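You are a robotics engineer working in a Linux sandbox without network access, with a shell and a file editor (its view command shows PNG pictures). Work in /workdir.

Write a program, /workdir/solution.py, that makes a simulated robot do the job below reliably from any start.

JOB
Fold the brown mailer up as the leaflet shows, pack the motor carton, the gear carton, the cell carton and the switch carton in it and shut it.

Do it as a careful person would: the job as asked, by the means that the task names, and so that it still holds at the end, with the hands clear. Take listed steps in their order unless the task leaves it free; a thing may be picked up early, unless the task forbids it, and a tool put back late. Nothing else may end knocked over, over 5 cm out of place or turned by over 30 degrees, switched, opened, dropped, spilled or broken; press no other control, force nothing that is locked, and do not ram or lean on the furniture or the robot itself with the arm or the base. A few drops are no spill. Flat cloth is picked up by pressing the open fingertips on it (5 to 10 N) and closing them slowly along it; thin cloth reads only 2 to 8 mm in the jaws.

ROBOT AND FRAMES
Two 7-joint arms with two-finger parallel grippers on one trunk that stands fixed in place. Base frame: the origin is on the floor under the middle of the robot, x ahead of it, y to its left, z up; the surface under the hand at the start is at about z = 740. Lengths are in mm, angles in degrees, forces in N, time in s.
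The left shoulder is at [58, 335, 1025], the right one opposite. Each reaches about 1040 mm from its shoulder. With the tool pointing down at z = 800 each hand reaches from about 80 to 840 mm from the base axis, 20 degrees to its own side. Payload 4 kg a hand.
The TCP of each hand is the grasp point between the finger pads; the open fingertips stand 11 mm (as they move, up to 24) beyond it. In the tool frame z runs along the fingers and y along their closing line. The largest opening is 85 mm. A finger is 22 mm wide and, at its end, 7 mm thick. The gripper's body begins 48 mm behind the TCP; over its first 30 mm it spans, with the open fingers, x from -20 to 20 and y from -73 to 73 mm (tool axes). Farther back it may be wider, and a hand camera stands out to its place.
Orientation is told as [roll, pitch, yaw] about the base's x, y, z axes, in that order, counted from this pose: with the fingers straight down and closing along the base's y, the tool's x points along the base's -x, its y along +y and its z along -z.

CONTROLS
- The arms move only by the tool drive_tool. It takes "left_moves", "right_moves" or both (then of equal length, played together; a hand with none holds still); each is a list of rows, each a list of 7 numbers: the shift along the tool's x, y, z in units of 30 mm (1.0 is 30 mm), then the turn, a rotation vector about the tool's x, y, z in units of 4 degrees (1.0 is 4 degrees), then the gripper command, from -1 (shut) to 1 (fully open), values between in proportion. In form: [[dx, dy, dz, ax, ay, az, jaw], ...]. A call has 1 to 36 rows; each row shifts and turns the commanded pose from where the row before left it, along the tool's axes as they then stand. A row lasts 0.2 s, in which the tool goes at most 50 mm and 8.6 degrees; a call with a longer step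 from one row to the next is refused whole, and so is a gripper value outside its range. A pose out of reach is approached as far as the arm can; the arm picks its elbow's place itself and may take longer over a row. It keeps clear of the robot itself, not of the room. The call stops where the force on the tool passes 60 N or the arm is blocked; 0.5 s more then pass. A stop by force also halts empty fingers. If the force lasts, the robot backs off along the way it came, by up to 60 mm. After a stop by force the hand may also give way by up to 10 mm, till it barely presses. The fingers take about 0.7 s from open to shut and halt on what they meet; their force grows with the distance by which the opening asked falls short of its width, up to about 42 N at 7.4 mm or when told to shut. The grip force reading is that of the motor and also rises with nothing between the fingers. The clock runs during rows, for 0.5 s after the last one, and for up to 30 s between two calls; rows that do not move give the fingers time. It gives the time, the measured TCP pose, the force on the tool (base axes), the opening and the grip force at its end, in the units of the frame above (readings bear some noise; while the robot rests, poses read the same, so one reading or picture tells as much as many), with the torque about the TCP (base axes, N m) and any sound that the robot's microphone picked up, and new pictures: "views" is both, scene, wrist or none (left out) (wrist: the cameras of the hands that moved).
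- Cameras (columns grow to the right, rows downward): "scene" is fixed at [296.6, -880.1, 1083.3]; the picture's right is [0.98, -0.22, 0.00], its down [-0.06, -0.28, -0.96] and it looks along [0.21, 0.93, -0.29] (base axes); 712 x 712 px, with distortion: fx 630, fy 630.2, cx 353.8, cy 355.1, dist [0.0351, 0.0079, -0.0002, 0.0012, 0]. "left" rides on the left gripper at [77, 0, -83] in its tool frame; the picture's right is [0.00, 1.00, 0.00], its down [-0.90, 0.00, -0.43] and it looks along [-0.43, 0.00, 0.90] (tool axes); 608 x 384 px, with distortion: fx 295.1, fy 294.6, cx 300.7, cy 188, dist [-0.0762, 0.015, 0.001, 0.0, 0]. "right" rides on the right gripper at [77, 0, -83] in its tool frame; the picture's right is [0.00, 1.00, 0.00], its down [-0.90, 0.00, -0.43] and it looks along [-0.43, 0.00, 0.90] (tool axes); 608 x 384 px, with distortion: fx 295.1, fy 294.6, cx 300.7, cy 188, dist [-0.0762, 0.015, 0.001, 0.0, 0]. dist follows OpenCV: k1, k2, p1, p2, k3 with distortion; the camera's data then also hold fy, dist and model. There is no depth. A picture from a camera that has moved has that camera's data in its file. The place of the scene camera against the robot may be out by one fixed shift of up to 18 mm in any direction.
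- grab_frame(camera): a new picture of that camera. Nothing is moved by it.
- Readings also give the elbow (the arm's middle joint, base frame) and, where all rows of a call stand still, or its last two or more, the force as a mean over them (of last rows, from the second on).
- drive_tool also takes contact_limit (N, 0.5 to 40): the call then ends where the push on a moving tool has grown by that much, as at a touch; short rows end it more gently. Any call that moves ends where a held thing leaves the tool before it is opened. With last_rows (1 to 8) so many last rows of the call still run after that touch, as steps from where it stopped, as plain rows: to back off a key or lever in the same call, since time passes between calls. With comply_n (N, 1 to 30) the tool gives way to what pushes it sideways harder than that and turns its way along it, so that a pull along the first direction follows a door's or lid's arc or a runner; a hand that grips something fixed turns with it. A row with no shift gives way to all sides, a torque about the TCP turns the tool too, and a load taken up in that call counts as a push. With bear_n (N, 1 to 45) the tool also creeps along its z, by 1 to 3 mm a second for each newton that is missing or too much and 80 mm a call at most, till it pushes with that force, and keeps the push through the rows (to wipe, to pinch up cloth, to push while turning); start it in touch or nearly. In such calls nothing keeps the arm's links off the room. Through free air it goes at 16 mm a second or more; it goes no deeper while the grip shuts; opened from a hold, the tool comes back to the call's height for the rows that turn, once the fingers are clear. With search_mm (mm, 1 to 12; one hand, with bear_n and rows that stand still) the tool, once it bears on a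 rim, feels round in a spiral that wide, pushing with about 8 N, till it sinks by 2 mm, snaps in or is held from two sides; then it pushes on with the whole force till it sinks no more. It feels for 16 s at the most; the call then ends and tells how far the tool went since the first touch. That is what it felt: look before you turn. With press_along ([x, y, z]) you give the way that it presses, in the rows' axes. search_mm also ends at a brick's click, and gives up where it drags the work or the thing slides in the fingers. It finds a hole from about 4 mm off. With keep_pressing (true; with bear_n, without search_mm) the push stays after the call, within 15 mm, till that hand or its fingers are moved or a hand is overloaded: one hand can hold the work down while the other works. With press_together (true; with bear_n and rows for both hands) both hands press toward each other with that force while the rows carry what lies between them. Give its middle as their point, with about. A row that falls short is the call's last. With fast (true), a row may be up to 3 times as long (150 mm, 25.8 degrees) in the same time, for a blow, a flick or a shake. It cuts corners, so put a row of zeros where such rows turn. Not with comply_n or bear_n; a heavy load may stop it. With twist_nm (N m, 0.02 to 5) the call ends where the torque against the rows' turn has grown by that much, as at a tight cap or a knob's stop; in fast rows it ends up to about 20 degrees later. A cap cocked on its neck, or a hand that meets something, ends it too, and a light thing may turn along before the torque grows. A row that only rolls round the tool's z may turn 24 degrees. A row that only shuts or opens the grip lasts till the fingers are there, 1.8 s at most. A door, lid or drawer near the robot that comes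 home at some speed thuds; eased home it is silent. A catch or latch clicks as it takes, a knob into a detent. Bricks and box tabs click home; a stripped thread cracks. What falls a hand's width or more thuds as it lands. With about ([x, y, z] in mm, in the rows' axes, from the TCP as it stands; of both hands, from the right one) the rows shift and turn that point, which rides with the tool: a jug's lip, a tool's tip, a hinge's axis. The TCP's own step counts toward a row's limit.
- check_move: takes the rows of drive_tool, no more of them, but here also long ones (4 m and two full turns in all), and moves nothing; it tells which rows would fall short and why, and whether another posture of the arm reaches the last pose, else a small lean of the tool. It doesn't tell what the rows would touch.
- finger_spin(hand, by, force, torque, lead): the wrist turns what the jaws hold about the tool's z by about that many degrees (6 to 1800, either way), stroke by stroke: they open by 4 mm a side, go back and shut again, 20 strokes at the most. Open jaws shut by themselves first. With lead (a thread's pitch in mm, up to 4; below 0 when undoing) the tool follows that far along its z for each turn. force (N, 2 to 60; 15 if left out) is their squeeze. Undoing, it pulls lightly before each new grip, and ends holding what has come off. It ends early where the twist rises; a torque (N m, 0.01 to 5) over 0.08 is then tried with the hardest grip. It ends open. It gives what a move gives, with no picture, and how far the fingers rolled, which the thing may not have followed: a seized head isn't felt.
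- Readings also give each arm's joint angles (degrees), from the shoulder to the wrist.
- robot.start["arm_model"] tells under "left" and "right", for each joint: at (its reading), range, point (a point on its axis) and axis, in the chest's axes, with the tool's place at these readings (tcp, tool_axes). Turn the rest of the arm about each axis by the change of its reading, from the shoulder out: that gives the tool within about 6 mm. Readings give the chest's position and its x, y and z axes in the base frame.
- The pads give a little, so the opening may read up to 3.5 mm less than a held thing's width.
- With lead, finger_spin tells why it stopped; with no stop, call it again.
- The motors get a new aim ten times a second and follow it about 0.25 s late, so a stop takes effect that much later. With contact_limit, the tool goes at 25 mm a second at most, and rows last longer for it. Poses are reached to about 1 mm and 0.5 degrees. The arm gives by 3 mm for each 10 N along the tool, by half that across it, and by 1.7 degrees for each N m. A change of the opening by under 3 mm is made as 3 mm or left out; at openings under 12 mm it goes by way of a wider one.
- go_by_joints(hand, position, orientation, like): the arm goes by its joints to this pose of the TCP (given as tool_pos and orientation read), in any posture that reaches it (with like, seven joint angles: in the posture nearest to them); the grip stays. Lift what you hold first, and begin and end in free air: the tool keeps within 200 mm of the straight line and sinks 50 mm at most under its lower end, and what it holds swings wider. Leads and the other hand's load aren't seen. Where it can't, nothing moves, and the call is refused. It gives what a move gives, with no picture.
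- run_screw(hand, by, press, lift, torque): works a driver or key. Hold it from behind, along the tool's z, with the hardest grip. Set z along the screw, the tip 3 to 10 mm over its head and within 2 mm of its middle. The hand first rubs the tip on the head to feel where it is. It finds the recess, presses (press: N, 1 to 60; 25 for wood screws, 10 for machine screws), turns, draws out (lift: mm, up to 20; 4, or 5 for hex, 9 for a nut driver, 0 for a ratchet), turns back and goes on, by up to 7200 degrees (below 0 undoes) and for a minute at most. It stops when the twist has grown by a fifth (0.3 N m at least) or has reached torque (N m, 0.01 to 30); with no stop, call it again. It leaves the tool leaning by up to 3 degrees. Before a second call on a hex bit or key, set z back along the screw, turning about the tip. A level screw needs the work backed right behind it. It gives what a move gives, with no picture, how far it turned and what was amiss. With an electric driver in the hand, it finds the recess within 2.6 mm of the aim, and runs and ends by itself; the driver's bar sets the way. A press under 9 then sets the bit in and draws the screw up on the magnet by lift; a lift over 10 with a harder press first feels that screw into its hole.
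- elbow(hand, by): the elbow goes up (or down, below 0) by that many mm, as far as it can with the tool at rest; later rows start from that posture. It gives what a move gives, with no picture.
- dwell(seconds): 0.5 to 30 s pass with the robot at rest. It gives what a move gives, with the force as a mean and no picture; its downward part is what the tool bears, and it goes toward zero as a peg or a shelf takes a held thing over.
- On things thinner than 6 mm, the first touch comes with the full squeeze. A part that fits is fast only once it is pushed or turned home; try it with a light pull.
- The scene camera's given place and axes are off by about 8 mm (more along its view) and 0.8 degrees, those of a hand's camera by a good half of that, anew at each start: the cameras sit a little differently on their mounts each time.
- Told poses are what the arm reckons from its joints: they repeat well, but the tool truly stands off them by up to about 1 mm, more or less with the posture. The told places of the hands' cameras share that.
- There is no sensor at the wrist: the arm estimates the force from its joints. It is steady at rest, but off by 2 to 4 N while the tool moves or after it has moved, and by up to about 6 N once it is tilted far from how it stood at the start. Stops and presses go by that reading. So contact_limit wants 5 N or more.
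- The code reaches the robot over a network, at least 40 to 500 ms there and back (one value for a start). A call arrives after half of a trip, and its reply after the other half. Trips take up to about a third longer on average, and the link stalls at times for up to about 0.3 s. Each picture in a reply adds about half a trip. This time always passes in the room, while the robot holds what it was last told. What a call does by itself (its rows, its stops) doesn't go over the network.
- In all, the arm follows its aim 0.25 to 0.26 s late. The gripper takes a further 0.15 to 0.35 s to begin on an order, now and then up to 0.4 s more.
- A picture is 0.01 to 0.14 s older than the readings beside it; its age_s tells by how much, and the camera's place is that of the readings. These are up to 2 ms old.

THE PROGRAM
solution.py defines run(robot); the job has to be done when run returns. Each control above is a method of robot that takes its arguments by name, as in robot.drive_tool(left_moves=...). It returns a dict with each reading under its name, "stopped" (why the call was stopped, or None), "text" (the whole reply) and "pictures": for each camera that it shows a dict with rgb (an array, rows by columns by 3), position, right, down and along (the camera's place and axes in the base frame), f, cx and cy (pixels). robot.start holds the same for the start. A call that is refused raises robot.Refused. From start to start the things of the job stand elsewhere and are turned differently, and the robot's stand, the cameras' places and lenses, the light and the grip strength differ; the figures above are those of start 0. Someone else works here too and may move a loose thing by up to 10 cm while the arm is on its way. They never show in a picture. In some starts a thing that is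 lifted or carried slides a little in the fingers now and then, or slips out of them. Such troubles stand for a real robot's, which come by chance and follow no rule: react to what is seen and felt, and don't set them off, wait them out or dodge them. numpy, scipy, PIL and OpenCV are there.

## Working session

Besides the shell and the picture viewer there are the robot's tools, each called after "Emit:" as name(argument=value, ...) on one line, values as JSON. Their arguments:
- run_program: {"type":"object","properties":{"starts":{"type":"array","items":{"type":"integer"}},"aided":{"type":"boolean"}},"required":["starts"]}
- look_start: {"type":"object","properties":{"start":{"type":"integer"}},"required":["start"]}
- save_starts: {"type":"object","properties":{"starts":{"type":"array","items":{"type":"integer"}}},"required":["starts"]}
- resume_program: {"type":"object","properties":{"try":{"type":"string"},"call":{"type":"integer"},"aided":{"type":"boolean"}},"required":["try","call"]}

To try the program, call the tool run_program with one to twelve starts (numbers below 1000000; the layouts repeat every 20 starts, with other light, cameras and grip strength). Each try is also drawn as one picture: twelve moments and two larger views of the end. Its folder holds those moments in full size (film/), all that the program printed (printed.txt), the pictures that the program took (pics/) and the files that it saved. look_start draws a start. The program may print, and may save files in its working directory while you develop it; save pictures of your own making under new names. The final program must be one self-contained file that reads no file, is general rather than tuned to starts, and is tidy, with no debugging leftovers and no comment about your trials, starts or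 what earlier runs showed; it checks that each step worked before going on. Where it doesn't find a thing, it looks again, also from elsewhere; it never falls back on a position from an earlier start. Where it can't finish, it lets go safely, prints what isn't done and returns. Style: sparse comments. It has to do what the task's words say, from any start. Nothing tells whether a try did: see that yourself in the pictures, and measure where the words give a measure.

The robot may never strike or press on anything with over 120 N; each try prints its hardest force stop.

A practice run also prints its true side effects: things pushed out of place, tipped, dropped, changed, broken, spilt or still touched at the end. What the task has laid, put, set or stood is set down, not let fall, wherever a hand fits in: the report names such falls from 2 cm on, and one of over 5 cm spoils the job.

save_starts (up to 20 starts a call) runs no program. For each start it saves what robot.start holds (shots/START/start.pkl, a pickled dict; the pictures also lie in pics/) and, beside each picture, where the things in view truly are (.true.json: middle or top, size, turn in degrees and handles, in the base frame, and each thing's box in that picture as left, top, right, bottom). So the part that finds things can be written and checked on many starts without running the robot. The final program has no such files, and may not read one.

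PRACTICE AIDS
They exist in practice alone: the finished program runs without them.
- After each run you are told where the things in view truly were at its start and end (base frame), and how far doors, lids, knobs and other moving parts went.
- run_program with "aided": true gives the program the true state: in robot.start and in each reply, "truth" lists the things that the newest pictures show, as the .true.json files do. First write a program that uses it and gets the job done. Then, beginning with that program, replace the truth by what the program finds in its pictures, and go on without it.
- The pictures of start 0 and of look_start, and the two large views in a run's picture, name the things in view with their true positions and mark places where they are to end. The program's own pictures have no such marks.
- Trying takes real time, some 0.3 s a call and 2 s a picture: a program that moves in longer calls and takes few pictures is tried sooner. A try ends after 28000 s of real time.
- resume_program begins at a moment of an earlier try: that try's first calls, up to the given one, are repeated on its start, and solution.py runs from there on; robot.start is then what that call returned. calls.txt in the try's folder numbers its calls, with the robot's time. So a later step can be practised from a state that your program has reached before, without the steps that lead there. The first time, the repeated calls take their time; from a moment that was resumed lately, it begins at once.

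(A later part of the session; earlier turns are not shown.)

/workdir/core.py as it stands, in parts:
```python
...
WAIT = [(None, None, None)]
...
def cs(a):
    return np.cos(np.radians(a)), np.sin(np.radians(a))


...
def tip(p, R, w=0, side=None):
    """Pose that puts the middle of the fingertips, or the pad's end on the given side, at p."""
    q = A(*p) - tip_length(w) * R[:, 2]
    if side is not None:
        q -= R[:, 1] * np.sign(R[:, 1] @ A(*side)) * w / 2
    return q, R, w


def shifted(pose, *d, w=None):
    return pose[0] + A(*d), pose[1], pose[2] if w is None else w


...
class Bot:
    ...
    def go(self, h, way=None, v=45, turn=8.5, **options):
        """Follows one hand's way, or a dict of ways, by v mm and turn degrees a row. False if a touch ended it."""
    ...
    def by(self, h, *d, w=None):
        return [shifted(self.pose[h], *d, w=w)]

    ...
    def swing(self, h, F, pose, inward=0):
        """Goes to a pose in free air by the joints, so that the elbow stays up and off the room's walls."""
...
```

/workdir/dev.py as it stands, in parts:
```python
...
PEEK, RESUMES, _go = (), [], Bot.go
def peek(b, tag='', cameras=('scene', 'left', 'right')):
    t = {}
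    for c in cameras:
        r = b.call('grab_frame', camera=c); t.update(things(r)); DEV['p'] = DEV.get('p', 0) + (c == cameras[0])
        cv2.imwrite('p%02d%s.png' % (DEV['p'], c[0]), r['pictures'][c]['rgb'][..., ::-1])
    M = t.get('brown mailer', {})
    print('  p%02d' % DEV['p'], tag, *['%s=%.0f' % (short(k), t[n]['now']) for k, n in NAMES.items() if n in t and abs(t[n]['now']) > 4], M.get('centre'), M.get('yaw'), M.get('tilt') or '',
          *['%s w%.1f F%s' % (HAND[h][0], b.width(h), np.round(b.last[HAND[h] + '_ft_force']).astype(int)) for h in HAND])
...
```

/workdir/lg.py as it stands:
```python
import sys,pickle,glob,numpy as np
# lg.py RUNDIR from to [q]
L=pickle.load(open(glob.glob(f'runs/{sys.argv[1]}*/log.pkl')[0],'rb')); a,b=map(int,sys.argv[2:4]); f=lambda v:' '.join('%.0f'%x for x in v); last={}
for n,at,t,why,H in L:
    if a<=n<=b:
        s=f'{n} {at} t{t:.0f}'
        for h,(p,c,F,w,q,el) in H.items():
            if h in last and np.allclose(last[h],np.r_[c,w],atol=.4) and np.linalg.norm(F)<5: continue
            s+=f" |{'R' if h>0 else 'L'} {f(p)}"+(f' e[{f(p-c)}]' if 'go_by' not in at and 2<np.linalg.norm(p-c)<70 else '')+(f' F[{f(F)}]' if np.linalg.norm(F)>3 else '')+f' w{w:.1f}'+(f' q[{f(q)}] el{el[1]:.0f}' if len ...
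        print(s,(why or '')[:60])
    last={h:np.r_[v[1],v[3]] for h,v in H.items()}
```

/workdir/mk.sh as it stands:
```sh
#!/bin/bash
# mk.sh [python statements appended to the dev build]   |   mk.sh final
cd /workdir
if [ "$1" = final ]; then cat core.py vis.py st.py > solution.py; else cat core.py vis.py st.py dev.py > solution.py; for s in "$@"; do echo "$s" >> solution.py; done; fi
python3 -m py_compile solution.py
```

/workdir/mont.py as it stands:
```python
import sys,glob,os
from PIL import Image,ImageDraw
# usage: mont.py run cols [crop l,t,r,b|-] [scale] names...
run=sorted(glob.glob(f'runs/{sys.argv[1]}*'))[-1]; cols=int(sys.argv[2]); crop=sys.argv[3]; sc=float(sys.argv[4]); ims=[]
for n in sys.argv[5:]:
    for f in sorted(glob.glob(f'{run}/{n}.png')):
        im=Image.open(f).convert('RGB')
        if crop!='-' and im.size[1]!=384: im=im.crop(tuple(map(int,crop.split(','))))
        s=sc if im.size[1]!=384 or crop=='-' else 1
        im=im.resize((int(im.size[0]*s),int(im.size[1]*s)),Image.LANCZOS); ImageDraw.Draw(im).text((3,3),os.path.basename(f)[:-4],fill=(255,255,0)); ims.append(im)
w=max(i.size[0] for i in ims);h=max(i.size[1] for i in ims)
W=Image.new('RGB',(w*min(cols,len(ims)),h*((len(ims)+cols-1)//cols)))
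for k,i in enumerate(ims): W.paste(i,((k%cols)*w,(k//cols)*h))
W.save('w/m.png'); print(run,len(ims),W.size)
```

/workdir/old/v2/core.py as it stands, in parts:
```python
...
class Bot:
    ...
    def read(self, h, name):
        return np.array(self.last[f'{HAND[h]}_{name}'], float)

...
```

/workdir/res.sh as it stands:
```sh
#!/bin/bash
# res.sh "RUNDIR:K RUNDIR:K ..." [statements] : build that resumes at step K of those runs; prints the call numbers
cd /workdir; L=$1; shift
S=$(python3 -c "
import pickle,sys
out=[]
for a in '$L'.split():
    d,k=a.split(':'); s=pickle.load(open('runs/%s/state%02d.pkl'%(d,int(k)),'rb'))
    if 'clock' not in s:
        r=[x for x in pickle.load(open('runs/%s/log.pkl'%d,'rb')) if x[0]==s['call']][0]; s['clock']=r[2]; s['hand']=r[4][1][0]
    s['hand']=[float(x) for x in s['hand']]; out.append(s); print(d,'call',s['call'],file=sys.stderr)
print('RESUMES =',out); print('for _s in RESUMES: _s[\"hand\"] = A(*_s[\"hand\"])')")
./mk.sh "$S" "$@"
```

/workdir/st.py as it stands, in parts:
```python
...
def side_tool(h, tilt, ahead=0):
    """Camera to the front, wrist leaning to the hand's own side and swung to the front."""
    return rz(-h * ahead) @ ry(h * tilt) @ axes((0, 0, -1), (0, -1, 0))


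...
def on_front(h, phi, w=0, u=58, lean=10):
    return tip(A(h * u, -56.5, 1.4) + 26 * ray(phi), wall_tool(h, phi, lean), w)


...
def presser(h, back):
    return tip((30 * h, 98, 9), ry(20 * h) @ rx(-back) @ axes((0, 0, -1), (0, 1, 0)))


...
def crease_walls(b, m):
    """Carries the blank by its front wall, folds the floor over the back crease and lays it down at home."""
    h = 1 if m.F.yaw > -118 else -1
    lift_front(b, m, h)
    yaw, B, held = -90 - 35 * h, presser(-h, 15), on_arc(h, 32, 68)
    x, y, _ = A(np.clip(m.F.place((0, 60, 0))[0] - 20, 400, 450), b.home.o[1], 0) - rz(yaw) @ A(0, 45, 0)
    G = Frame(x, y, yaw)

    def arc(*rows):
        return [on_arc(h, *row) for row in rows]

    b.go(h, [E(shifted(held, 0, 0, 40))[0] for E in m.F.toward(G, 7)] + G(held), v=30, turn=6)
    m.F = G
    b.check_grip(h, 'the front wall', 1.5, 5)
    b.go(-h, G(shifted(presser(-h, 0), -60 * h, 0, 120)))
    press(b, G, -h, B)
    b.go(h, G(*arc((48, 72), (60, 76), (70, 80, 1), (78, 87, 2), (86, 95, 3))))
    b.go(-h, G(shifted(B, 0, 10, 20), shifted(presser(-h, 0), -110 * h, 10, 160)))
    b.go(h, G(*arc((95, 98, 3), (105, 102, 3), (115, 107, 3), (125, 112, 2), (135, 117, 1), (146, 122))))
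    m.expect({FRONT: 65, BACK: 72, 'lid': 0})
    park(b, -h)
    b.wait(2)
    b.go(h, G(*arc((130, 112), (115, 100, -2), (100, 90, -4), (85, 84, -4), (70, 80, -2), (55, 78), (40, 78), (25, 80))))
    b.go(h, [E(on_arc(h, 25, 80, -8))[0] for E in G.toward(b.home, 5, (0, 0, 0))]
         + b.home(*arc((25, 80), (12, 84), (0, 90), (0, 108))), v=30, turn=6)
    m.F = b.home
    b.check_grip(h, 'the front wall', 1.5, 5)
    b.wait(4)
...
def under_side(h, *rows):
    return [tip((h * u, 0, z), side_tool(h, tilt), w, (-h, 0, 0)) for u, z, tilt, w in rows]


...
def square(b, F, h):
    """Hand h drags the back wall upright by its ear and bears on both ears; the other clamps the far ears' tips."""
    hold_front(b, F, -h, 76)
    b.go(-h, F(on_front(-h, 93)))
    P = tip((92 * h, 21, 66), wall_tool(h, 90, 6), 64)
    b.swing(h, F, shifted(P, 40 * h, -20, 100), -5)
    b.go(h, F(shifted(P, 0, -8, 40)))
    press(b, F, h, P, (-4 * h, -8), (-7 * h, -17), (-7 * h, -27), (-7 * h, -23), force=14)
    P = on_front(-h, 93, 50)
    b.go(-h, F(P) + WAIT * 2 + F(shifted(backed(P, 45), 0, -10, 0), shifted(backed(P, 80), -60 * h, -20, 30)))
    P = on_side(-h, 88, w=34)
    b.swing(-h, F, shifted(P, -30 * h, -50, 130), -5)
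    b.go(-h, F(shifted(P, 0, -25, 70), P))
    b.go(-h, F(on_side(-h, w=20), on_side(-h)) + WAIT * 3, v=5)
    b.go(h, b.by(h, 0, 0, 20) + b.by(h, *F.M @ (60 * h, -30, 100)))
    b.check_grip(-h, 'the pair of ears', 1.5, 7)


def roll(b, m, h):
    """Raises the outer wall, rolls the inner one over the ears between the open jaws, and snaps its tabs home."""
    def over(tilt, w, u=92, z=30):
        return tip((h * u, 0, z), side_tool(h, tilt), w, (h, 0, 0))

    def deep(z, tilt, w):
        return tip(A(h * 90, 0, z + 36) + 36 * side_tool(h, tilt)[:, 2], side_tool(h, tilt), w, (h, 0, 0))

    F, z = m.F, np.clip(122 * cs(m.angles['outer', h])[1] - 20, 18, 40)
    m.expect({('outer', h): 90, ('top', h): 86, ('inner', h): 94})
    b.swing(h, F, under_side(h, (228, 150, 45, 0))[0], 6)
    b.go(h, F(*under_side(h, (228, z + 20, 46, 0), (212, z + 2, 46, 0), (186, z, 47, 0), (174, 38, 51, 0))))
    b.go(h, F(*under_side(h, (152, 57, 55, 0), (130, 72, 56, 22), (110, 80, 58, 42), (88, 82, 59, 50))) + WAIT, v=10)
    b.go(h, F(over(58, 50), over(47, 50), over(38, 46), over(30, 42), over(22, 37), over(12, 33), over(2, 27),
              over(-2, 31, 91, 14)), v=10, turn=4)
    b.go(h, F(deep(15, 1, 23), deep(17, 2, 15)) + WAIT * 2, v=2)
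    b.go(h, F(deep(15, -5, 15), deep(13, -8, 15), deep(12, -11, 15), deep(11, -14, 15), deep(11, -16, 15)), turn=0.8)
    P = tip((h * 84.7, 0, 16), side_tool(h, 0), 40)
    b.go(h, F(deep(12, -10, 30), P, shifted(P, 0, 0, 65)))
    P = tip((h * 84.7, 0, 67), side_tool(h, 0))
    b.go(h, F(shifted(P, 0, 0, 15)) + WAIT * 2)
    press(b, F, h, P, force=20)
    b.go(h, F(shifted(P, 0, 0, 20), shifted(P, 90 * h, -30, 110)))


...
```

Emit:
resume_program(try="034_start27", call=131, aided=true)

```text
start 27: the program ran to its end; ended at 434 s after 28 calls; force stops 0; side effects: kit mailer right side is still touched; kit mailer right inner is still touched; kit mailer left side is still touched; picture: runs/038_start27/film.png
truly, at the start (base frame, mm): brown mailer middle [430.0, 14.0, 741.0], turned -162.0 degrees; motor carton middle [403.0, 254.0, 755.0], turned 5.0 degrees; brown mailer inside top [431.0, 10.0, 743.0], turned -162.0 degrees; gear carton middle [391.0, -332.0, 754.0], turned 22.0 degrees; cell carton middle [423.0, -413.0, 753.0], turned 17.0 degrees; switch carton middle [389.0, 341.0, 753.0], turned 9.0 degrees; brown mailer tuck flap middle [509.0, -223.0, 741.0], turned to -0.0 degrees (shut 90.0, open 0.0); brown mailer left front ear middle [508.0, 128.0, 741.0], turned to -0.0 degrees (shut 90.0, open 0.0); white kit tray middle [407.0, -372.0, 745.0], turned 22.0 degrees; brown mailer lid middle [483.0, -147.0, 741.0], turned to -0.0 degrees (shut 90.0, open 0.0); brown mailer left outer wall middle [542.0, 51.0, 741.0], turned to -0.0 degrees (shut 90.0, open 0.0); brown mailer left wall top middle [572.0, 61.0, 741.0], turned to 0.0 degrees (shut 90.0, open 0.0); brown mailer left inner wall middle [602.0, 71.0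, 741.0], turned to 0.0 degrees (shut 90.0, open 0.0); brown mailer right lid wing middle [390.0, -179.0, 741.0], turned to 0.0 degrees (shut 90.0, open 0.0); brown mailer front wall middle [403.0, 95.0, 741.0], turned to 0.0 degrees (shut 90.0, open 0.0); brown mailer left lid wing middle [577.0, -117.0, 741.0], turned to 0.0 degrees (shut 90.0, open 0.0)
truly, at the end (base frame, mm): brown mailer middle [501.0, -36.0, 741.0], turned -93.0 degrees; motor carton middle [403.0, 254.0, 755.0], turned 5.0 degrees; brown mailer inside top [505.0, -36.0, 743.0], turned -93.0 degrees; gear carton middle [391.0, -332.0, 754.0], turned 22.0 degrees; cell carton middle [423.0, -413.0, 753.0], turned 17.0 degrees; switch carton middle [389.0, 341.0, 753.0], turned 9.0 degrees; brown mailer left inner wall middle [505.0, 46.0, 772.0], turned to 96.8 degrees (shut 90.0, open 0.0); brown mailer left outer wall middle [506.0, 53.0, 771.0], turned to 89.6 degrees (shut 90.0, open 0.0); brown mailer right inner wall middle [497.0, -117.0, 772.0], turned to 99.7 degrees (shut 90.0, open 0.0); brown mailer right outer wall middle [497.0, -124.0, 771.0], turned to 90.0 degrees (shut 90.0, open 0.0); brown mailer right wall top middle [497.0, -120.0, 800.0], turned to 80.8 degrees (shut 90.0, open 0.0); brown mailer left front ear middle [474.0, 51.0, 769.0], turned to 89.5 degrees (shut 90.0, open 0.0); brown mailer left wall top middle [506.0, 50.0, 800.0], turned to 82.5 degrees (shut 90.0, open 0.0); brown mailer right back ear middle [529.0, -122.0, 770.0], turned to 89.6 degrees (shut 90.0, open 0.0); brown mailer front wall middle [445.0, -33.0, 770.0], turned to 90.3 degrees (shut 90.0, open 0.0); brown mailer back wall middle [558.0, -38.0, 771.0], turned to 89.1 degrees (shut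 90.0, open 0.0)
truly, parts that move: brown mailer tuck flap turns from 90 (shut) to 0 (open) degrees: -0 at the start, -0 to 0.2 on the way, 0.2 at the end; brown mailer left front ear turns from 90 (shut) to 0 (open) degrees: -0 at the start, -0 to 90 on the way, 89.5 at the end; brown mailer lid turns from 90 (shut) to 0 (open) degrees: -0 at the start, -1.3 to -0 on the way, -1.3 at the end; brown mailer left outer wall turns from 90 (shut) to 0 (open) degrees: -0 at the start, -0 to 90.4 on the way, 89.6 at the end; brown mailer left wall top turns from 90 (shut) to 0 (open) degrees: 0 at the start, 0 to 98.9 on the way, 82.5 at the end; brown mailer left inner wall turns from 90 (shut) to 0 (open) degrees: 0 at the start, 0 to 110 on the way, 96.8 at the end; brown mailer right lid wing turns from 90 (shut) to 0 (open) degrees: 0 at the start, -1.1 to 0 on the way, -1 at the end; brown mailer front wall turns from 90 (shut) to 0 (open) degrees: 0 at the start, 0 to 91.1 on the way, 90.3 at the end
  p01 start fw=90 rbe=90 row=90 rwt=81 riw=100 lbe=90 lfe=90 low=90 lwt=69 liw=110 [502.0, -34.0, 741.0] -93.0  r w9.6 F[2 4 1] l w17.7 F[-2 -4 10]
{'left inner wall': ([506.0, 47.0, 773.0], 110.0), 'left outer wall': ([507.0, 54.0, 771.0], 90.4), 'left wall top': ([507.0, 51.0, 801.0], 68.7), 'left front ear': ([475.0, 53.0, 769.0], 90.0), 'left back ear': ([539.0, 49.0, 770.0], 90.0)}
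cmd - meas [-1.5 -1.5 -7.2] [ 3.7 -0.4 -0. ]
  SOUND 4 run:1094 ['heard: click, click']
  p02 waited fw=90 rbe=90 row=90 rwt=81 riw=100 lfe=90 low=90 lwt=80 liw=101 [502.0, -34.0, 741.0] -93.0  r w9.6 F[2 4 0] l w16.8 F[-2 -4  8]
  p03 (10, -12, 15) fw=90 bw=89 rbe=90 row=90 rwt=81 riw=100 lfe=90 low=90 lwt=82 liw=99 [502.0, -34.0, 741.0] -93.0  r w9.6 F[1 0 0] l w15.9 F[0 2 8]
  p04 (9, -8, 15) fw=90 bw=89 row=90 rwt=81 riw=100 lfe=90 low=90 lwt=83 liw=98 [502.0, -34.0, 741.0] -93.0  r w9.6 F[2 1 0] l w14.5 F[-2  2  9]
  p05 (8, -4, 15) fw=90 bw=89 row=90 rwt=81 riw=100 lfe=90 low=90 lwt=82 liw=97 [502.0, -35.0, 742.0] -93.0  r w9.6 F[1 0 2] l w15.1 F[0 3 0]
  p06 (7, 0, 15) fw=90 bw=89 row=90 rwt=81 riw=100 lfe=90 low=90 lwt=82 liw=97 [502.0, -35.0, 742.0] -93.0  r w9.6 F[1 0 0] l w15.1 F[0 2 2]
  p07 (6, 4, 15) fw=90 bw=89 rbe=90 row=90 rwt=81 riw=100 lfe=90 low=90 lwt=82 liw=97 [501.0, -36.0, 741.0] -93.0  r w9.3 F[ 1 -2  1] l w15.7 F[0 5 2]
```

```bash
cd /workdir && python3 - <<'EOF'
s=open('st.py').read()
def rep(a,b,n=1):
    global s
    assert s.count(a)>=1,a
    s=s.replace(a,b,n)
rep('''    b.go(h, G(*arc((48, 72), (60, 76), (70, 80, 1), (78, 87, 2), (86, 95, 3))))
    b.go(-h, G(shifted(B, 0, 10, 20), shifted(presser(-h, 0), -110 * h, 10, 160)))
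    b.go(h, G(*arc((95, 98, 3), (105, 102, 3), (115, 107, 3), (125, 112, 2), (135, 117, 1), (146, 122))))
''','''    b.go(h, G(*arc((48, 72), (60, 76), (70, 80, 1), (78, 86, 2), (86, 92, 4), (93, 96, 6))))
    b.go(-h, b.by(-h, 0, 0, 18) + G(shifted(B, 0, 12, 40), shifted(presser(-h, 0), -110 * h, 20, 170)), v=30)
    b.go(h, G(*arc((102, 100, 6), (112, 105, 6), (122, 110, 5), (131, 115, 3), (139, 119, 1), (146, 122))))
''')
rep("presser(-h, 15), on_arc","presser(-h, 20), on_arc")
rep('''(-7 * h, -23), force=14)
''','''(-7 * h, -23), force=14)
    b.go(h, WAIT * 10, bear_n=28, press_along=(-P[1][2]).tolist(), keep_pressing=True)
''')
rep('''    b.go(h, F(over(58, 50), over(47, 50), over(38, 46), over(30, 42), over(22, 37), over(12, 33), over(2, 27),
              over(-2, 31, 91, 14)), v=10, turn=4)
    b.go(h, F(deep(15, 1, 23), deep(17, 2, 15)) + WAIT * 2, v=2)
    b.go(h, F(deep(15, -5, 15), deep(13, -8, 15), deep(12, -11, 15), deep(11, -14, 15), deep(11, -16, 15)), turn=0.8)
''','''    b.go(h, F(*under_side(h, (72, 76, 58, 50), (70, 64, 56, 46), (71, 52, 54, 42))) + WAIT * 8, v=6)
    b.go(h, F(*under_side(h, (62, 52, 42, 42)), over(30, 42), over(22, 37), over(12, 33), over(2, 27),
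              over(-2, 31, 91, 14)), v=10, turn=4)
    b.go(h, F(deep(15, 1, 23), deep(17, 2, 15)) + WAIT * 2, v=2)
    clicks = b.clicks
    b.go(h, F(deep(16, -5, 15), deep(15, -8, 15), deep(14, -11, 15), deep(13, -14, 15), deep(12, -16, 15)), turn=0.8)
    for z, tilt in ((12, -16), (10, -12), (8, -10), (13, -18), (9, -12)):
        if b.clicks < clicks + 2:
            b.go(h, F(deep(z, tilt, 15)) + WAIT * 10, turn=0.8)
''')
open('st.py','w').write(s)
EOF
python3 mock.py 14 7 | cut -c1-400; cat > w/x3.py <<'EOF'
_roll = roll
def roll(b, m, h):
    peek(b, 'before roll'); _roll(b, m, h)
EOF
./res.sh "034_start34:4 034_start29:4" "$(cat w/x3.py)"
```

```text
start 14 time 620
start 7 time 631034_start34 call 90
034_start29 call 90
```

Emit:
resume_program(try="034_start34", call=90, aided=true)

```text
start 34: the program ran to its end; ended at 407 s after 42 calls; force stops 0; side effects: none; picture: runs/039_start34/film.png
truly, at the start (base frame, mm): brown mailer middle [558.0, -33.0, 741.0], turned -95.0 degrees; motor carton middle [634.0, 253.0, 755.0], turned -105.0 degrees; brown mailer inside top [562.0, -33.0, 743.0], turned -95.0 degrees; gear carton middle [632.0, -413.0, 754.0], turned -84.0 degrees; cell carton middle [544.0, -423.0, 753.0], turned -88.0 degrees; switch carton middle [720.0, 237.0, 753.0], turned -101.0 degrees; brown mailer left inner wall middle [573.0, 148.0, 741.0], turned to 0.0 degrees (shut 90.0, open 0.0); brown mailer left wall top middle [571.0, 116.0, 741.0], turned to 0.0 degrees (shut 90.0, open 0.0); brown mailer left front ear middle [483.0, 84.0, 741.0], turned to -0.0 degrees (shut 90.0, open 0.0); brown mailer left outer wall middle [568.0, 84.0, 741.0], turned to -0.0 degrees (shut 90.0, open 0.0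); brown mailer right inner wall middle [543.0, -214.0, 741.0], turned to 0.0 degrees (shut 90.0, open 0.0); brown mailer right wall top middle [545.0, -182.0, 741.0], turned to 0.0 degrees (shut 90.0, open 0.0); brown mailer left back ear middle [651.0, 70.0, 741.0], turned to 0.0 degrees (shut 90.0, open 0.0); brown mailer right front ear middle [465.0, -135.0, 741.0], turned to -0.0 degrees (shut 90.0, open 0.0); brown mailer right outer wall middle [548.0, -150.0, 741.0], turned to -0.0 degrees (shut 90.0, open 0.0); white kit tray middle [677.0, 245.0, 745.0], turned -101.0 degrees
truly, at the end (base frame, mm): brown mailer middle [502.0, -46.0, 741.0], turned -85.0 degrees; motor carton middle [634.0, 253.0, 755.0], turned -105.0 degrees; brown mailer inside top [506.0, -46.0, 743.0], turned -85.0 degrees; gear carton middle [632.0, -413.0, 754.0], turned -84.0 degrees; cell carton middle [544.0, -423.0, 753.0], turned -88.0 degrees; switch carton middle [720.0, 237.0, 753.0], turned -101.0 degrees; brown mailer left inner wall middle [488.0, 113.0, 801.0], turned to 1.1 degrees (shut 90.0, open 0.0); brown mailer left lid wing middle [579.0, 59.0, 851.0], turned to 0.5 degrees (shut 90.0, open 0.0); brown mailer right inner wall middle [513.0, -175.0, 807.0], turned to 14.1 degrees (shut 90.0, open 0.0); brown mailer right lid wing middle [597.0, -137.0, 851.0], turned to -1.4 degrees (shut 90.0, open 0.0); brown mailer left wall top middle [490.0, 89.0, 780.0], turned to 1.0 degrees (shut 90.0, open 0.0); brown mailer right wall top middle [514.0, -183.0, 776.0], turned to 58.5 degrees (shut 90.0, open 0.0); white kit tray middle [588.0, -418.0, 745.0], turned -84.0 degrees; brown mailer right front ear middle [458.0, -141.0, 778.0], turned to 75.8 degrees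 (shut 90.0, open 0.0); brown mailer tuck flap middle [609.0, -37.0, 928.0], turned to 0.2 degrees (shut 90.0, open 0.0); brown mailer left outer wall middle [492.0, 64.0, 760.0], turned to 38.9 degrees (shut 90.0, open 0.0)
truly, parts that move: brown mailer left inner wall turns from 90 (shut) to 0 (open) degrees: 0 at the start, 0 to 1.3 on the way, 1.1 at the end; brown mailer left wall top turns from 90 (shut) to 0 (open) degrees: 0 at the start, 0 to 1.2 on the way, 1 at the end; brown mailer left front ear turns from 90 (shut) to 0 (open) degrees: -0 at the start, -0 to 90.5 on the way, 77.1 at the end; brown mailer left outer wall turns from 90 (shut) to 0 (open) degrees: -0 at the start, -0 to 43.9 on the way, 38.9 at the end; brown mailer right inner wall turns from 90 (shut) to 0 (open) degrees: 0 at the start, 0 to 31.2 on the way, 14.1 at the end; brown mailer right wall top turns from 90 (shut) to 0 (open) degrees: 0 at the start, 0 to 99.3 on the way, 58.5 at the end; brown mailer left back ear turns from 90 (shut) to 0 (open) degrees: 0 at the start, 0 to 90.5 on the way, 68.5 at the end; brown mailer right front ear turns from 90 (shut) to 0 (open) degrees: -0 at the start, -0 to 90 on the way, 75.8 at the end
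#4 lock_first1 call 90 t 268.6
  p01 before roll fw=92 bw=89 lbe=90 lfe=90 low=39 [503.0, -48.0, 742.0] -85.0  r w64.0 F[-3 -2  1] l w2.6 F[ 1 -2 -1]
  v501 502 -48 -84.6 ag 0.81 err [-0.  -1.5] 0.4 tilt 0 l=-3/-1 lbe=70/68 lfe=76 low=34 fw=54 bw=76 rbe=71 rfe=79/76 row=31 rwt=65/58 riw=87/14
Not done: locking a side
end t 407.1 calls 132 clicks 0
```

Emit:
resume_program(try="034_start29", call=90, aided=true)

```text
start 29: the program ran to its end; ended at 372 s after 42 calls; force stops 0; side effects: none; picture: runs/040_start29/film.png
truly, at the start (base frame, mm): brown mailer middle [423.0, 130.0, 741.0], turned -59.0 degrees; motor carton middle [327.0, 412.0, 755.0], turned 23.0 degrees; brown mailer inside top [427.0, 132.0, 743.0], turned -59.0 degrees; gear carton middle [441.0, -254.0, 754.0], turned -15.0 degrees; cell carton middle [418.0, -339.0, 753.0], turned -20.0 degrees; switch carton middle [287.0, 490.0, 753.0], turned 27.0 degrees; brown mailer left back ear middle [438.0, 268.0, 741.0], turned to 0.0 degrees (shut 90.0, open 0.0); brown mailer left lid wing middle [518.0, 303.0, 741.0], turned to 0.0 degrees (shut 90.0, open 0.0); brown mailer left outer wall middle [363.0, 231.0, 741.0], turned to -0.0 degrees (shut 90.0, open 0.0); brown mailer left wall top middle [346.0, 259.0, 741.0], turned to 0.0 degrees (shut 90.0, open 0.0); brown mailer right front ear middle [408.0, -7.0, 741.0], turned to -0.0 degrees (shut 90.0, open 0.0); brown mailer back wall middle [497.0, 175.0, 741.0], turned to -0.0 degrees (shut 90.0, open 0.0); brown mailer left inner wall middle [329.0, 286.0, 741.0], turned to 0.0 degrees (shut 90.0, open 0.0); brown mailer lid middle [568.0, 218.0, 741.0], turned to -0.0 degrees (shut 90.0, open 0.0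); brown mailer front wall middle [351.0, 86.0, 741.0], turned to 0.0 degrees (shut 90.0, open 0.0); brown mailer right outer wall middle [484.0, 30.0, 741.0], turned to -0.0 degrees (shut 90.0, open 0.0)
truly, at the end (base frame, mm): brown mailer middle [500.0, 75.0, 741.0], turned -88.0 degrees; motor carton middle [327.0, 412.0, 755.0], turned 23.0 degrees; brown mailer inside top [504.0, 75.0, 743.0], turned -88.0 degrees; gear carton middle [441.0, -254.0, 754.0], turned -15.0 degrees; cell carton middle [418.0, -339.0, 753.0], turned -20.0 degrees; brown mailer left inner wall middle [493.0, 235.0, 801.0], turned to 1.1 degrees (shut 90.0, open 0.0); brown mailer right inner wall middle [505.0, -56.0, 806.0], turned to 14.0 degrees (shut 90.0, open 0.0); brown mailer left lid wing middle [575.0, 176.0, 853.0], turned to 0.6 degrees (shut 90.0, open 0.0); brown mailer right lid wing middle [583.0, -20.0, 853.0], turned to -1.4 degrees (shut 90.0, open 0.0); white kit tray middle [430.0, -297.0, 745.0], turned -16.0 degrees; brown mailer left wall top middle [494.0, 211.0, 780.0], turned to 1.0 degrees (shut 90.0, open 0.0); brown mailer right wall top middle [505.0, -63.0, 775.0], turned to 58.6 degrees (shut 90.0, open 0.0); brown mailer tuck flap middle [596.0, 79.0, 930.0], turned to 0.1 degrees (shut 90.0, open 0.0); brown mailer right front ear middle [455.0, -18.0, 777.0], turned to 76.0 degrees (shut 90.0, open 0.0); brown mailer left front ear middle [447.0, 164.0, 777.0], turned to 76.2 degrees (shut 90.0, open 0.0); brown mailer left outer wall middle [495.0, 186.0, 760.0], turned to 38.6 degrees (shut 90.0, open 0.0)
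truly, parts that move: brown mailer left back ear turns from 90 (shut) to 0 (open) degrees: 0 at the start, 0 to 132 on the way, 72.2 at the end; brown mailer left lid wing turns from 90 (shut) to 0 (open) degrees: 0 at the start, 0 to 0.7 on the way, 0.6 at the end; brown mailer left outer wall turns from 90 (shut) to 0 (open) degrees: -0 at the start, -2.4 to 93.6 on the way, 38.6 at the end; brown mailer left wall top turns from 90 (shut) to 0 (open) degrees: 0 at the start, 0 to 10.6 on the way, 1 at the end; brown mailer right front ear turns from 90 (shut) to 0 (open) degrees: -0 at the start, -0 to 144.4 on the way, 76 at the end; brown mailer back wall turns from 90 (shut) to 0 (open) degrees: -0 at the start, -0.1 to 139 on the way, 79 at the end; brown mailer left inner wall turns from 90 (shut) to 0 (open) degrees: 0 at the start, 0 to 7.6 on the way, 1.1 at the end; brown mailer lid turns from 90 (shut) to 0 (open) degrees: -0 at the start, -10.6 to 6.1 on the way, -1.2 at the end
#4 lock_first1 call 90 t 243.2
  p01 before roll fw=92 bw=91 lbe=90 lfe=90 low=39 [500.0, 74.0, 742.0] -88.0  r w63.6 F[1 1 0] l w2.9 F[ 0  1 -2]
  v501 500 74 -87.1 ag 0.83 err [ 0.4 -0.7] 0.9 tilt 0 l=-3/-1 lbe=73/72 lfe=76/76 low=35 fw=60 bw=80 rbe=69/68 rfe=81/76 row=30 rwt=59/59 riw=89/14
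Not done: locking a side
end t 371.8 calls 132 clicks 0
```

```bash
cd /workdir; python3 lg.py 039_start34 108 124; ls runs/039_start34/film; python3 mont.py 039_start34 4 - 0.45 'film/*'
```

```text
109 roll:741 t322 
110 roll:742 t324 |R 518 -241 793 w0.0 
111 roll:743 t328 |R 512 -168 812 w50.2 
112 roll:744 t332 |R 511 -148 795 e[1 1 7] F[-4 -0 14] w43.9 
113 roll:745 t336 |R 510 -126 781 e[2 -3 4] F[0 -4 9] w39.3 
114 roll:747 t339 |R 509 -130 783 F[-2 4 2] w37.6 |L 492 36 783 F[2 -3 0] w3.3 
115 roll:749 t345 |R 510 -134 782 e[0 0 7] F[-6 -1 16] w37.3 
116 roll:752 t348 |R 510 -134 782 e[1 0 7] F[-6 -0 16] w37.3 
117 roll:752 t352 |R 510 -132 782 e[1 1 9] F[-4 -2 18] w37.6 
118 roll:752 t356 |R 510 -132 782 e[1 0 10] F[-6 -2 21] w37.6 
119 roll:752 t360 |R 510 -134 782 e[1 1 6] F[-1 -1 14] w37.6 
120 roll:752 t365 |R 510 -132 782 e[1 1 9] F[-3 -0 20] w37.6 
121 roll:754 t368 |R 509 -133 844 w40.9 |L 492 36 783 w2.6 
122 roll:756 t369 |R 509 -133 846 w0.0 
123 roll:757 t371 |R 510 -134 832 F[-2 2 3] w0.0 
124 roll:757 t372 |L 492 36 783 F[2 -3 2] w3.3 
00_266s.png
01_281s.png
02_281s.png
03_302s.png
04_310s.png
05_327s.png
06_327s.png
07_345s.png
08_365s.png
09_390s.png
10_390s.png
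11_407s.png
runs/039_start34 12 (1152, 540)
```

View /workdir/w/m.png

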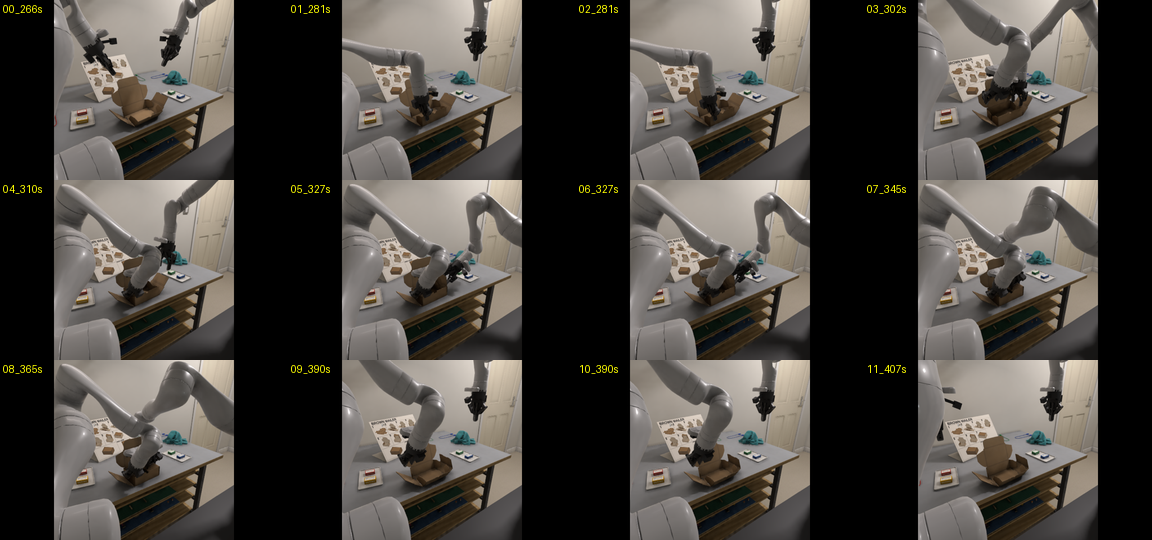

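```bash
cd /workdir && cat > w/x1.py <<'EOF'
def roll(b, m, h):
    def over(tilt, w, u=92, z=30):
        return tip((h * u, 0, z), side_tool(h, tilt), w, (h, 0, 0))
    F, z = m.F, np.clip(122 * cs(m.angles['outer', h])[1] - 20, 18, 40)
    b.swing(h, F, under_side(h, (228, 150, 45, 0))[0], 6)
    _go(b, h, F(*under_side(h, (228, z + 20, 46, 0), (212, z + 2, 46, 0), (186, z, 47, 0), (174, 38, 51, 0))))
    b.go(h, F(*under_side(h, (152, 57, 55, 0), (130, 72, 56, 22), (110, 80, 58, 42), (88, 82, 59, 50))) + WAIT, v=10)
    b.go(h, F(*under_side(h, (72, 76, 58, 50), (70, 64, 56, 46))), v=6)
    b.go(h, F(*under_side(h, (71, 52, 54, 42))) + WAIT * 8, v=6)
    b.go(h, F(*under_side(h, (62, 52, 42, 42))), v=10, turn=4)
    b.go(h, F(over(30, 42)), v=10, turn=4)
    b.go(h, F(over(22, 37), over(12, 33)), v=10, turn=4)
    raise Enough
PEEK = ('roll',)
EOF
./res.sh "034_start34:4" "$(cat w/x1.py)"
```

```text
034_start34 call 90
```

Emit:
resume_program(try="034_start34", call=90, aided=true)

```text
start 34: the program ran to its end; ended at 352 s after 42 calls; force stops 0; side effects: kit mailer left front ear is still touched; kit mailer left back ear is still touched; kit mailer right inner is still touched; picture: runs/041_start34/film.png
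truly, at the start (base frame, mm): brown mailer middle [558.0, -33.0, 741.0], turned -95.0 degrees; motor carton middle [634.0, 253.0, 755.0], turned -105.0 degrees; brown mailer inside top [562.0, -33.0, 743.0], turned -95.0 degrees; gear carton middle [632.0, -413.0, 754.0], turned -84.0 degrees; cell carton middle [544.0, -423.0, 753.0], turned -88.0 degrees; switch carton middle [720.0, 237.0, 753.0], turned -101.0 degrees; brown mailer left inner wall middle [573.0, 148.0, 741.0], turned to 0.0 degrees (shut 90.0, open 0.0); brown mailer left wall top middle [571.0, 116.0, 741.0], turned to 0.0 degrees (shut 90.0, open 0.0); brown mailer left front ear middle [483.0, 84.0, 741.0], turned to -0.0 degrees (shut 90.0, open 0.0); brown mailer left outer wall middle [568.0, 84.0, 741.0], turned to -0.0 degrees (shut 90.0, open 0.0); brown mailer right inner wall middle [543.0, -214.0, 741.0], turned to 0.0 degrees (shut 90.0, open 0.0); brown mailer right wall top middle [545.0, -182.0, 741.0], turned to 0.0 degrees (shut 90.0, open 0.0); brown mailer left back ear middle [651.0, 70.0, 741.0], turned to 0.0 degrees (shut 90.0, open 0.0); brown mailer right front ear middle [465.0, -135.0, 741.0], turned to -0.0 degrees (shut 90.0, open 0.0); brown mailer right outer wall middle [548.0, -150.0, 741.0], turned to -0.0 degrees (shut 90.0, open 0.0); white kit tray middle [677.0, 245.0, 745.0], turned -101.0 degrees
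truly, at the end (base frame, mm): brown mailer middle [503.0, -49.0, 741.0], turned -85.0 degrees; motor carton middle [634.0, 253.0, 755.0], turned -105.0 degrees; brown mailer inside top [507.0, -48.0, 743.0], turned -85.0 degrees; gear carton middle [632.0, -413.0, 754.0], turned -84.0 degrees; cell carton middle [544.0, -423.0, 753.0], turned -88.0 degrees; switch carton middle [720.0, 237.0, 753.0], turned -101.0 degrees; brown mailer right wall top middle [510.0, -135.0, 799.0], turned to 98.1 degrees (shut 90.0, open 0.0); brown mailer right inner wall middle [508.0, -110.0, 780.0], turned to 34.5 degrees (shut 90.0, open 0.0); brown mailer right outer wall middle [511.0, -138.0, 771.0], turned to 88.5 degrees (shut 90.0, open 0.0); brown mailer left front ear middle [466.0, 34.0, 769.0], turned to 89.5 degrees (shut 90.0, open 0.0); brown mailer left outer wall middle [494.0, 62.0, 760.0], turned to 39.3 degrees (shut 90.0, open 0.0); brown mailer left back ear middle [529.0, 39.0, 770.0], turned to 89.6 degrees (shut 90.0, open 0.0); brown mailer right front ear middle [479.0, -136.0, 769.0], turned to 89.4 degrees (shut 90.0, open 0.0); brown mailer left wall top middle [492.0, 87.0, 781.0], turned to 1.0 degrees (shut 90.0, open 0.0); brown mailer left inner wall middle [490.0, 111.0, 801.0], turned to 1.1 degrees (shut 90.0, open 0.0); brown mailer right lid wing middle [572.0, -142.0, 855.0], turned to -1.4 degrees (shut 90.0, open 0.0)
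truly, parts that move: brown mailer left inner wall turns from 90 (shut) to 0 (open) degrees: 0 at the start, 0 to 1.3 on the way, 1.1 at the end; brown mailer left wall top turns from 90 (shut) to 0 (open) degrees: 0 at the start, 0 to 1.2 on the way, 1 at the end; brown mailer left front ear turns from 90 (shut) to 0 (open) degrees: -0 at the start, -0 to 91.2 on the way, 89.5 at the end; brown mailer left outer wall turns from 90 (shut) to 0 (open) degrees: -0 at the start, -0 to 43.9 on the way, 39.3 at the end; brown mailer right inner wall turns from 90 (shut) to 0 (open) degrees: 0 at the start, 0 to 34.5 on the way, 34.5 at the end; brown mailer right wall top turns from 90 (shut) to 0 (open) degrees: 0 at the start, 0 to 98.1 on the way, 98.1 at the end; brown mailer left back ear turns from 90 (shut) to 0 (open) degrees: 0 at the start, 0 to 91.1 on the way, 89.6 at the end; brown mailer right front ear turns from 90 (shut) to 0 (open) degrees: -0 at the start, -0 to 89.8 on the way, 89.4 at the end
#4 lock_first1 call 90 t 268.6
  p01 roll:1099 rbe=90 rfe=90 row=90 lbe=90 lfe=90 low=39 [503.0, -48.0, 742.0] -86.0  r w50.2 F[-1 -1  2] l w2.6 F[2 1 0]
  p02 roll:1100 rbe=90 rfe=90 row=90 rwt=63 riw=9 lbe=90 lfe=90 low=39 [503.0, -47.0, 741.0] -86.0  r w45.9 F[-4  0  6] l w3.3 F[ 4 -1  0]
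  p03 roll:1101 rbe=89 row=89 rwt=76 riw=16 lbe=90 lfe=90 low=39 [503.0, -47.0, 741.0] -86.0  r w43.6 F[-4  0 13] l w2.6 F[ 3 -1  0]
  p04 roll:1102 rbe=89 row=89 rwt=76 riw=17 lbe=90 lfe=90 low=39 [503.0, -47.0, 741.0] -85.0  r w43.2 F[-2 -6 13] l w3.3 F[2 0 0]
  p05 roll:1103 rbe=89 row=89 rwt=75 riw=18 lbe=90 lfe=90 low=39 [503.0, -47.0, 741.0] -85.0  r w44.9 F[-2 -2 16] l w3.3 F[ 2  0 -2]
  p06 roll:1104 rbe=89 rfe=89 row=88 rwt=98 riw=34 lbe=90 lfe=90 low=39 [503.0, -49.0, 741.0] -85.0  r w32.7 F[-2  0  3] l w2.6 F[ 2 -2 -3]
end t 349.3 calls 132 clicks 0
```

```bash
cd /workdir; python3 mont.py 041 3 - 0.8 'p0?r'
```

```text
runs/041_start34 6 (1458, 614)
```

View /workdir/w/m.png

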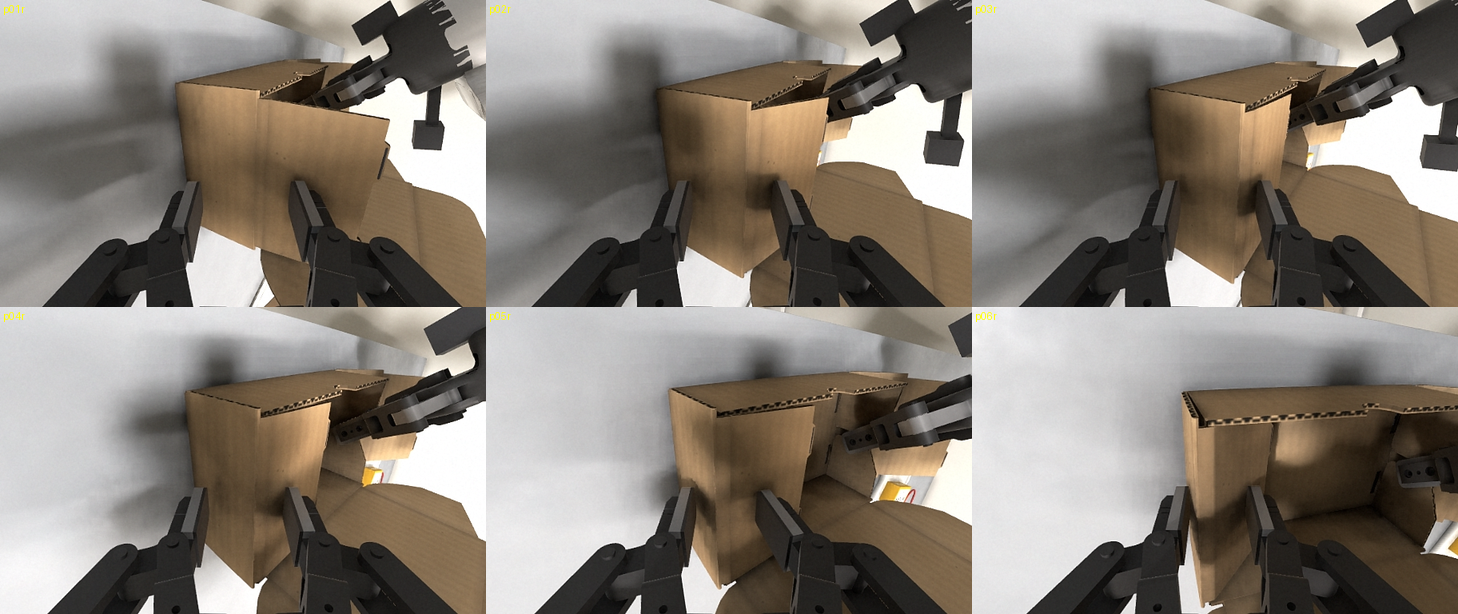

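```bash
cd /workdir && python3 - <<'EOF'
s=open('st.py').read()
def rep(a,b,n=1):
    global s
    assert s.count(a)>=1,a
    s=s.replace(a,b,n)
rep('''    b.go(-h, F(on_front(-h, 93)))
    P = tip((92''','''    b.go(-h, F(on_front(-h, 90)))
    P = tip((92''')
rep("P = on_front(-h, 93, 50)","P = on_front(-h, 90, 50)")
rep("b.go(h, WAIT * 10, bear_n=28,","b.go(h, WAIT * 5, bear_n=20,")
rep('''    b.go(h, F(*under_side(h, (72, 76, 58, 50), (70, 64, 56, 46), (71, 52, 54, 42))) + WAIT * 8, v=6)
    b.go(h, F(*under_side(h, (62, 52, 42, 42)), over(30, 42), over(22, 37), over(12, 33), over(2, 27),
              over(-2, 31, 91, 14)), v=10, turn=4)
''','''    b.go(h, F(over(58, 50), over(47, 50), over(38, 46), over(30, 42), over(22, 37), over(12, 33)) + WAIT * 5
         + F(over(2, 27), over(-2, 31, 91, 14)), v=10, turn=4)
''')
open('st.py','w').write(s)
EOF
./res.sh "034_start34:4 034_start29:4" "$(cat w/x3.py)"
```

```text
034_start34 call 90
034_start29 call 90
```

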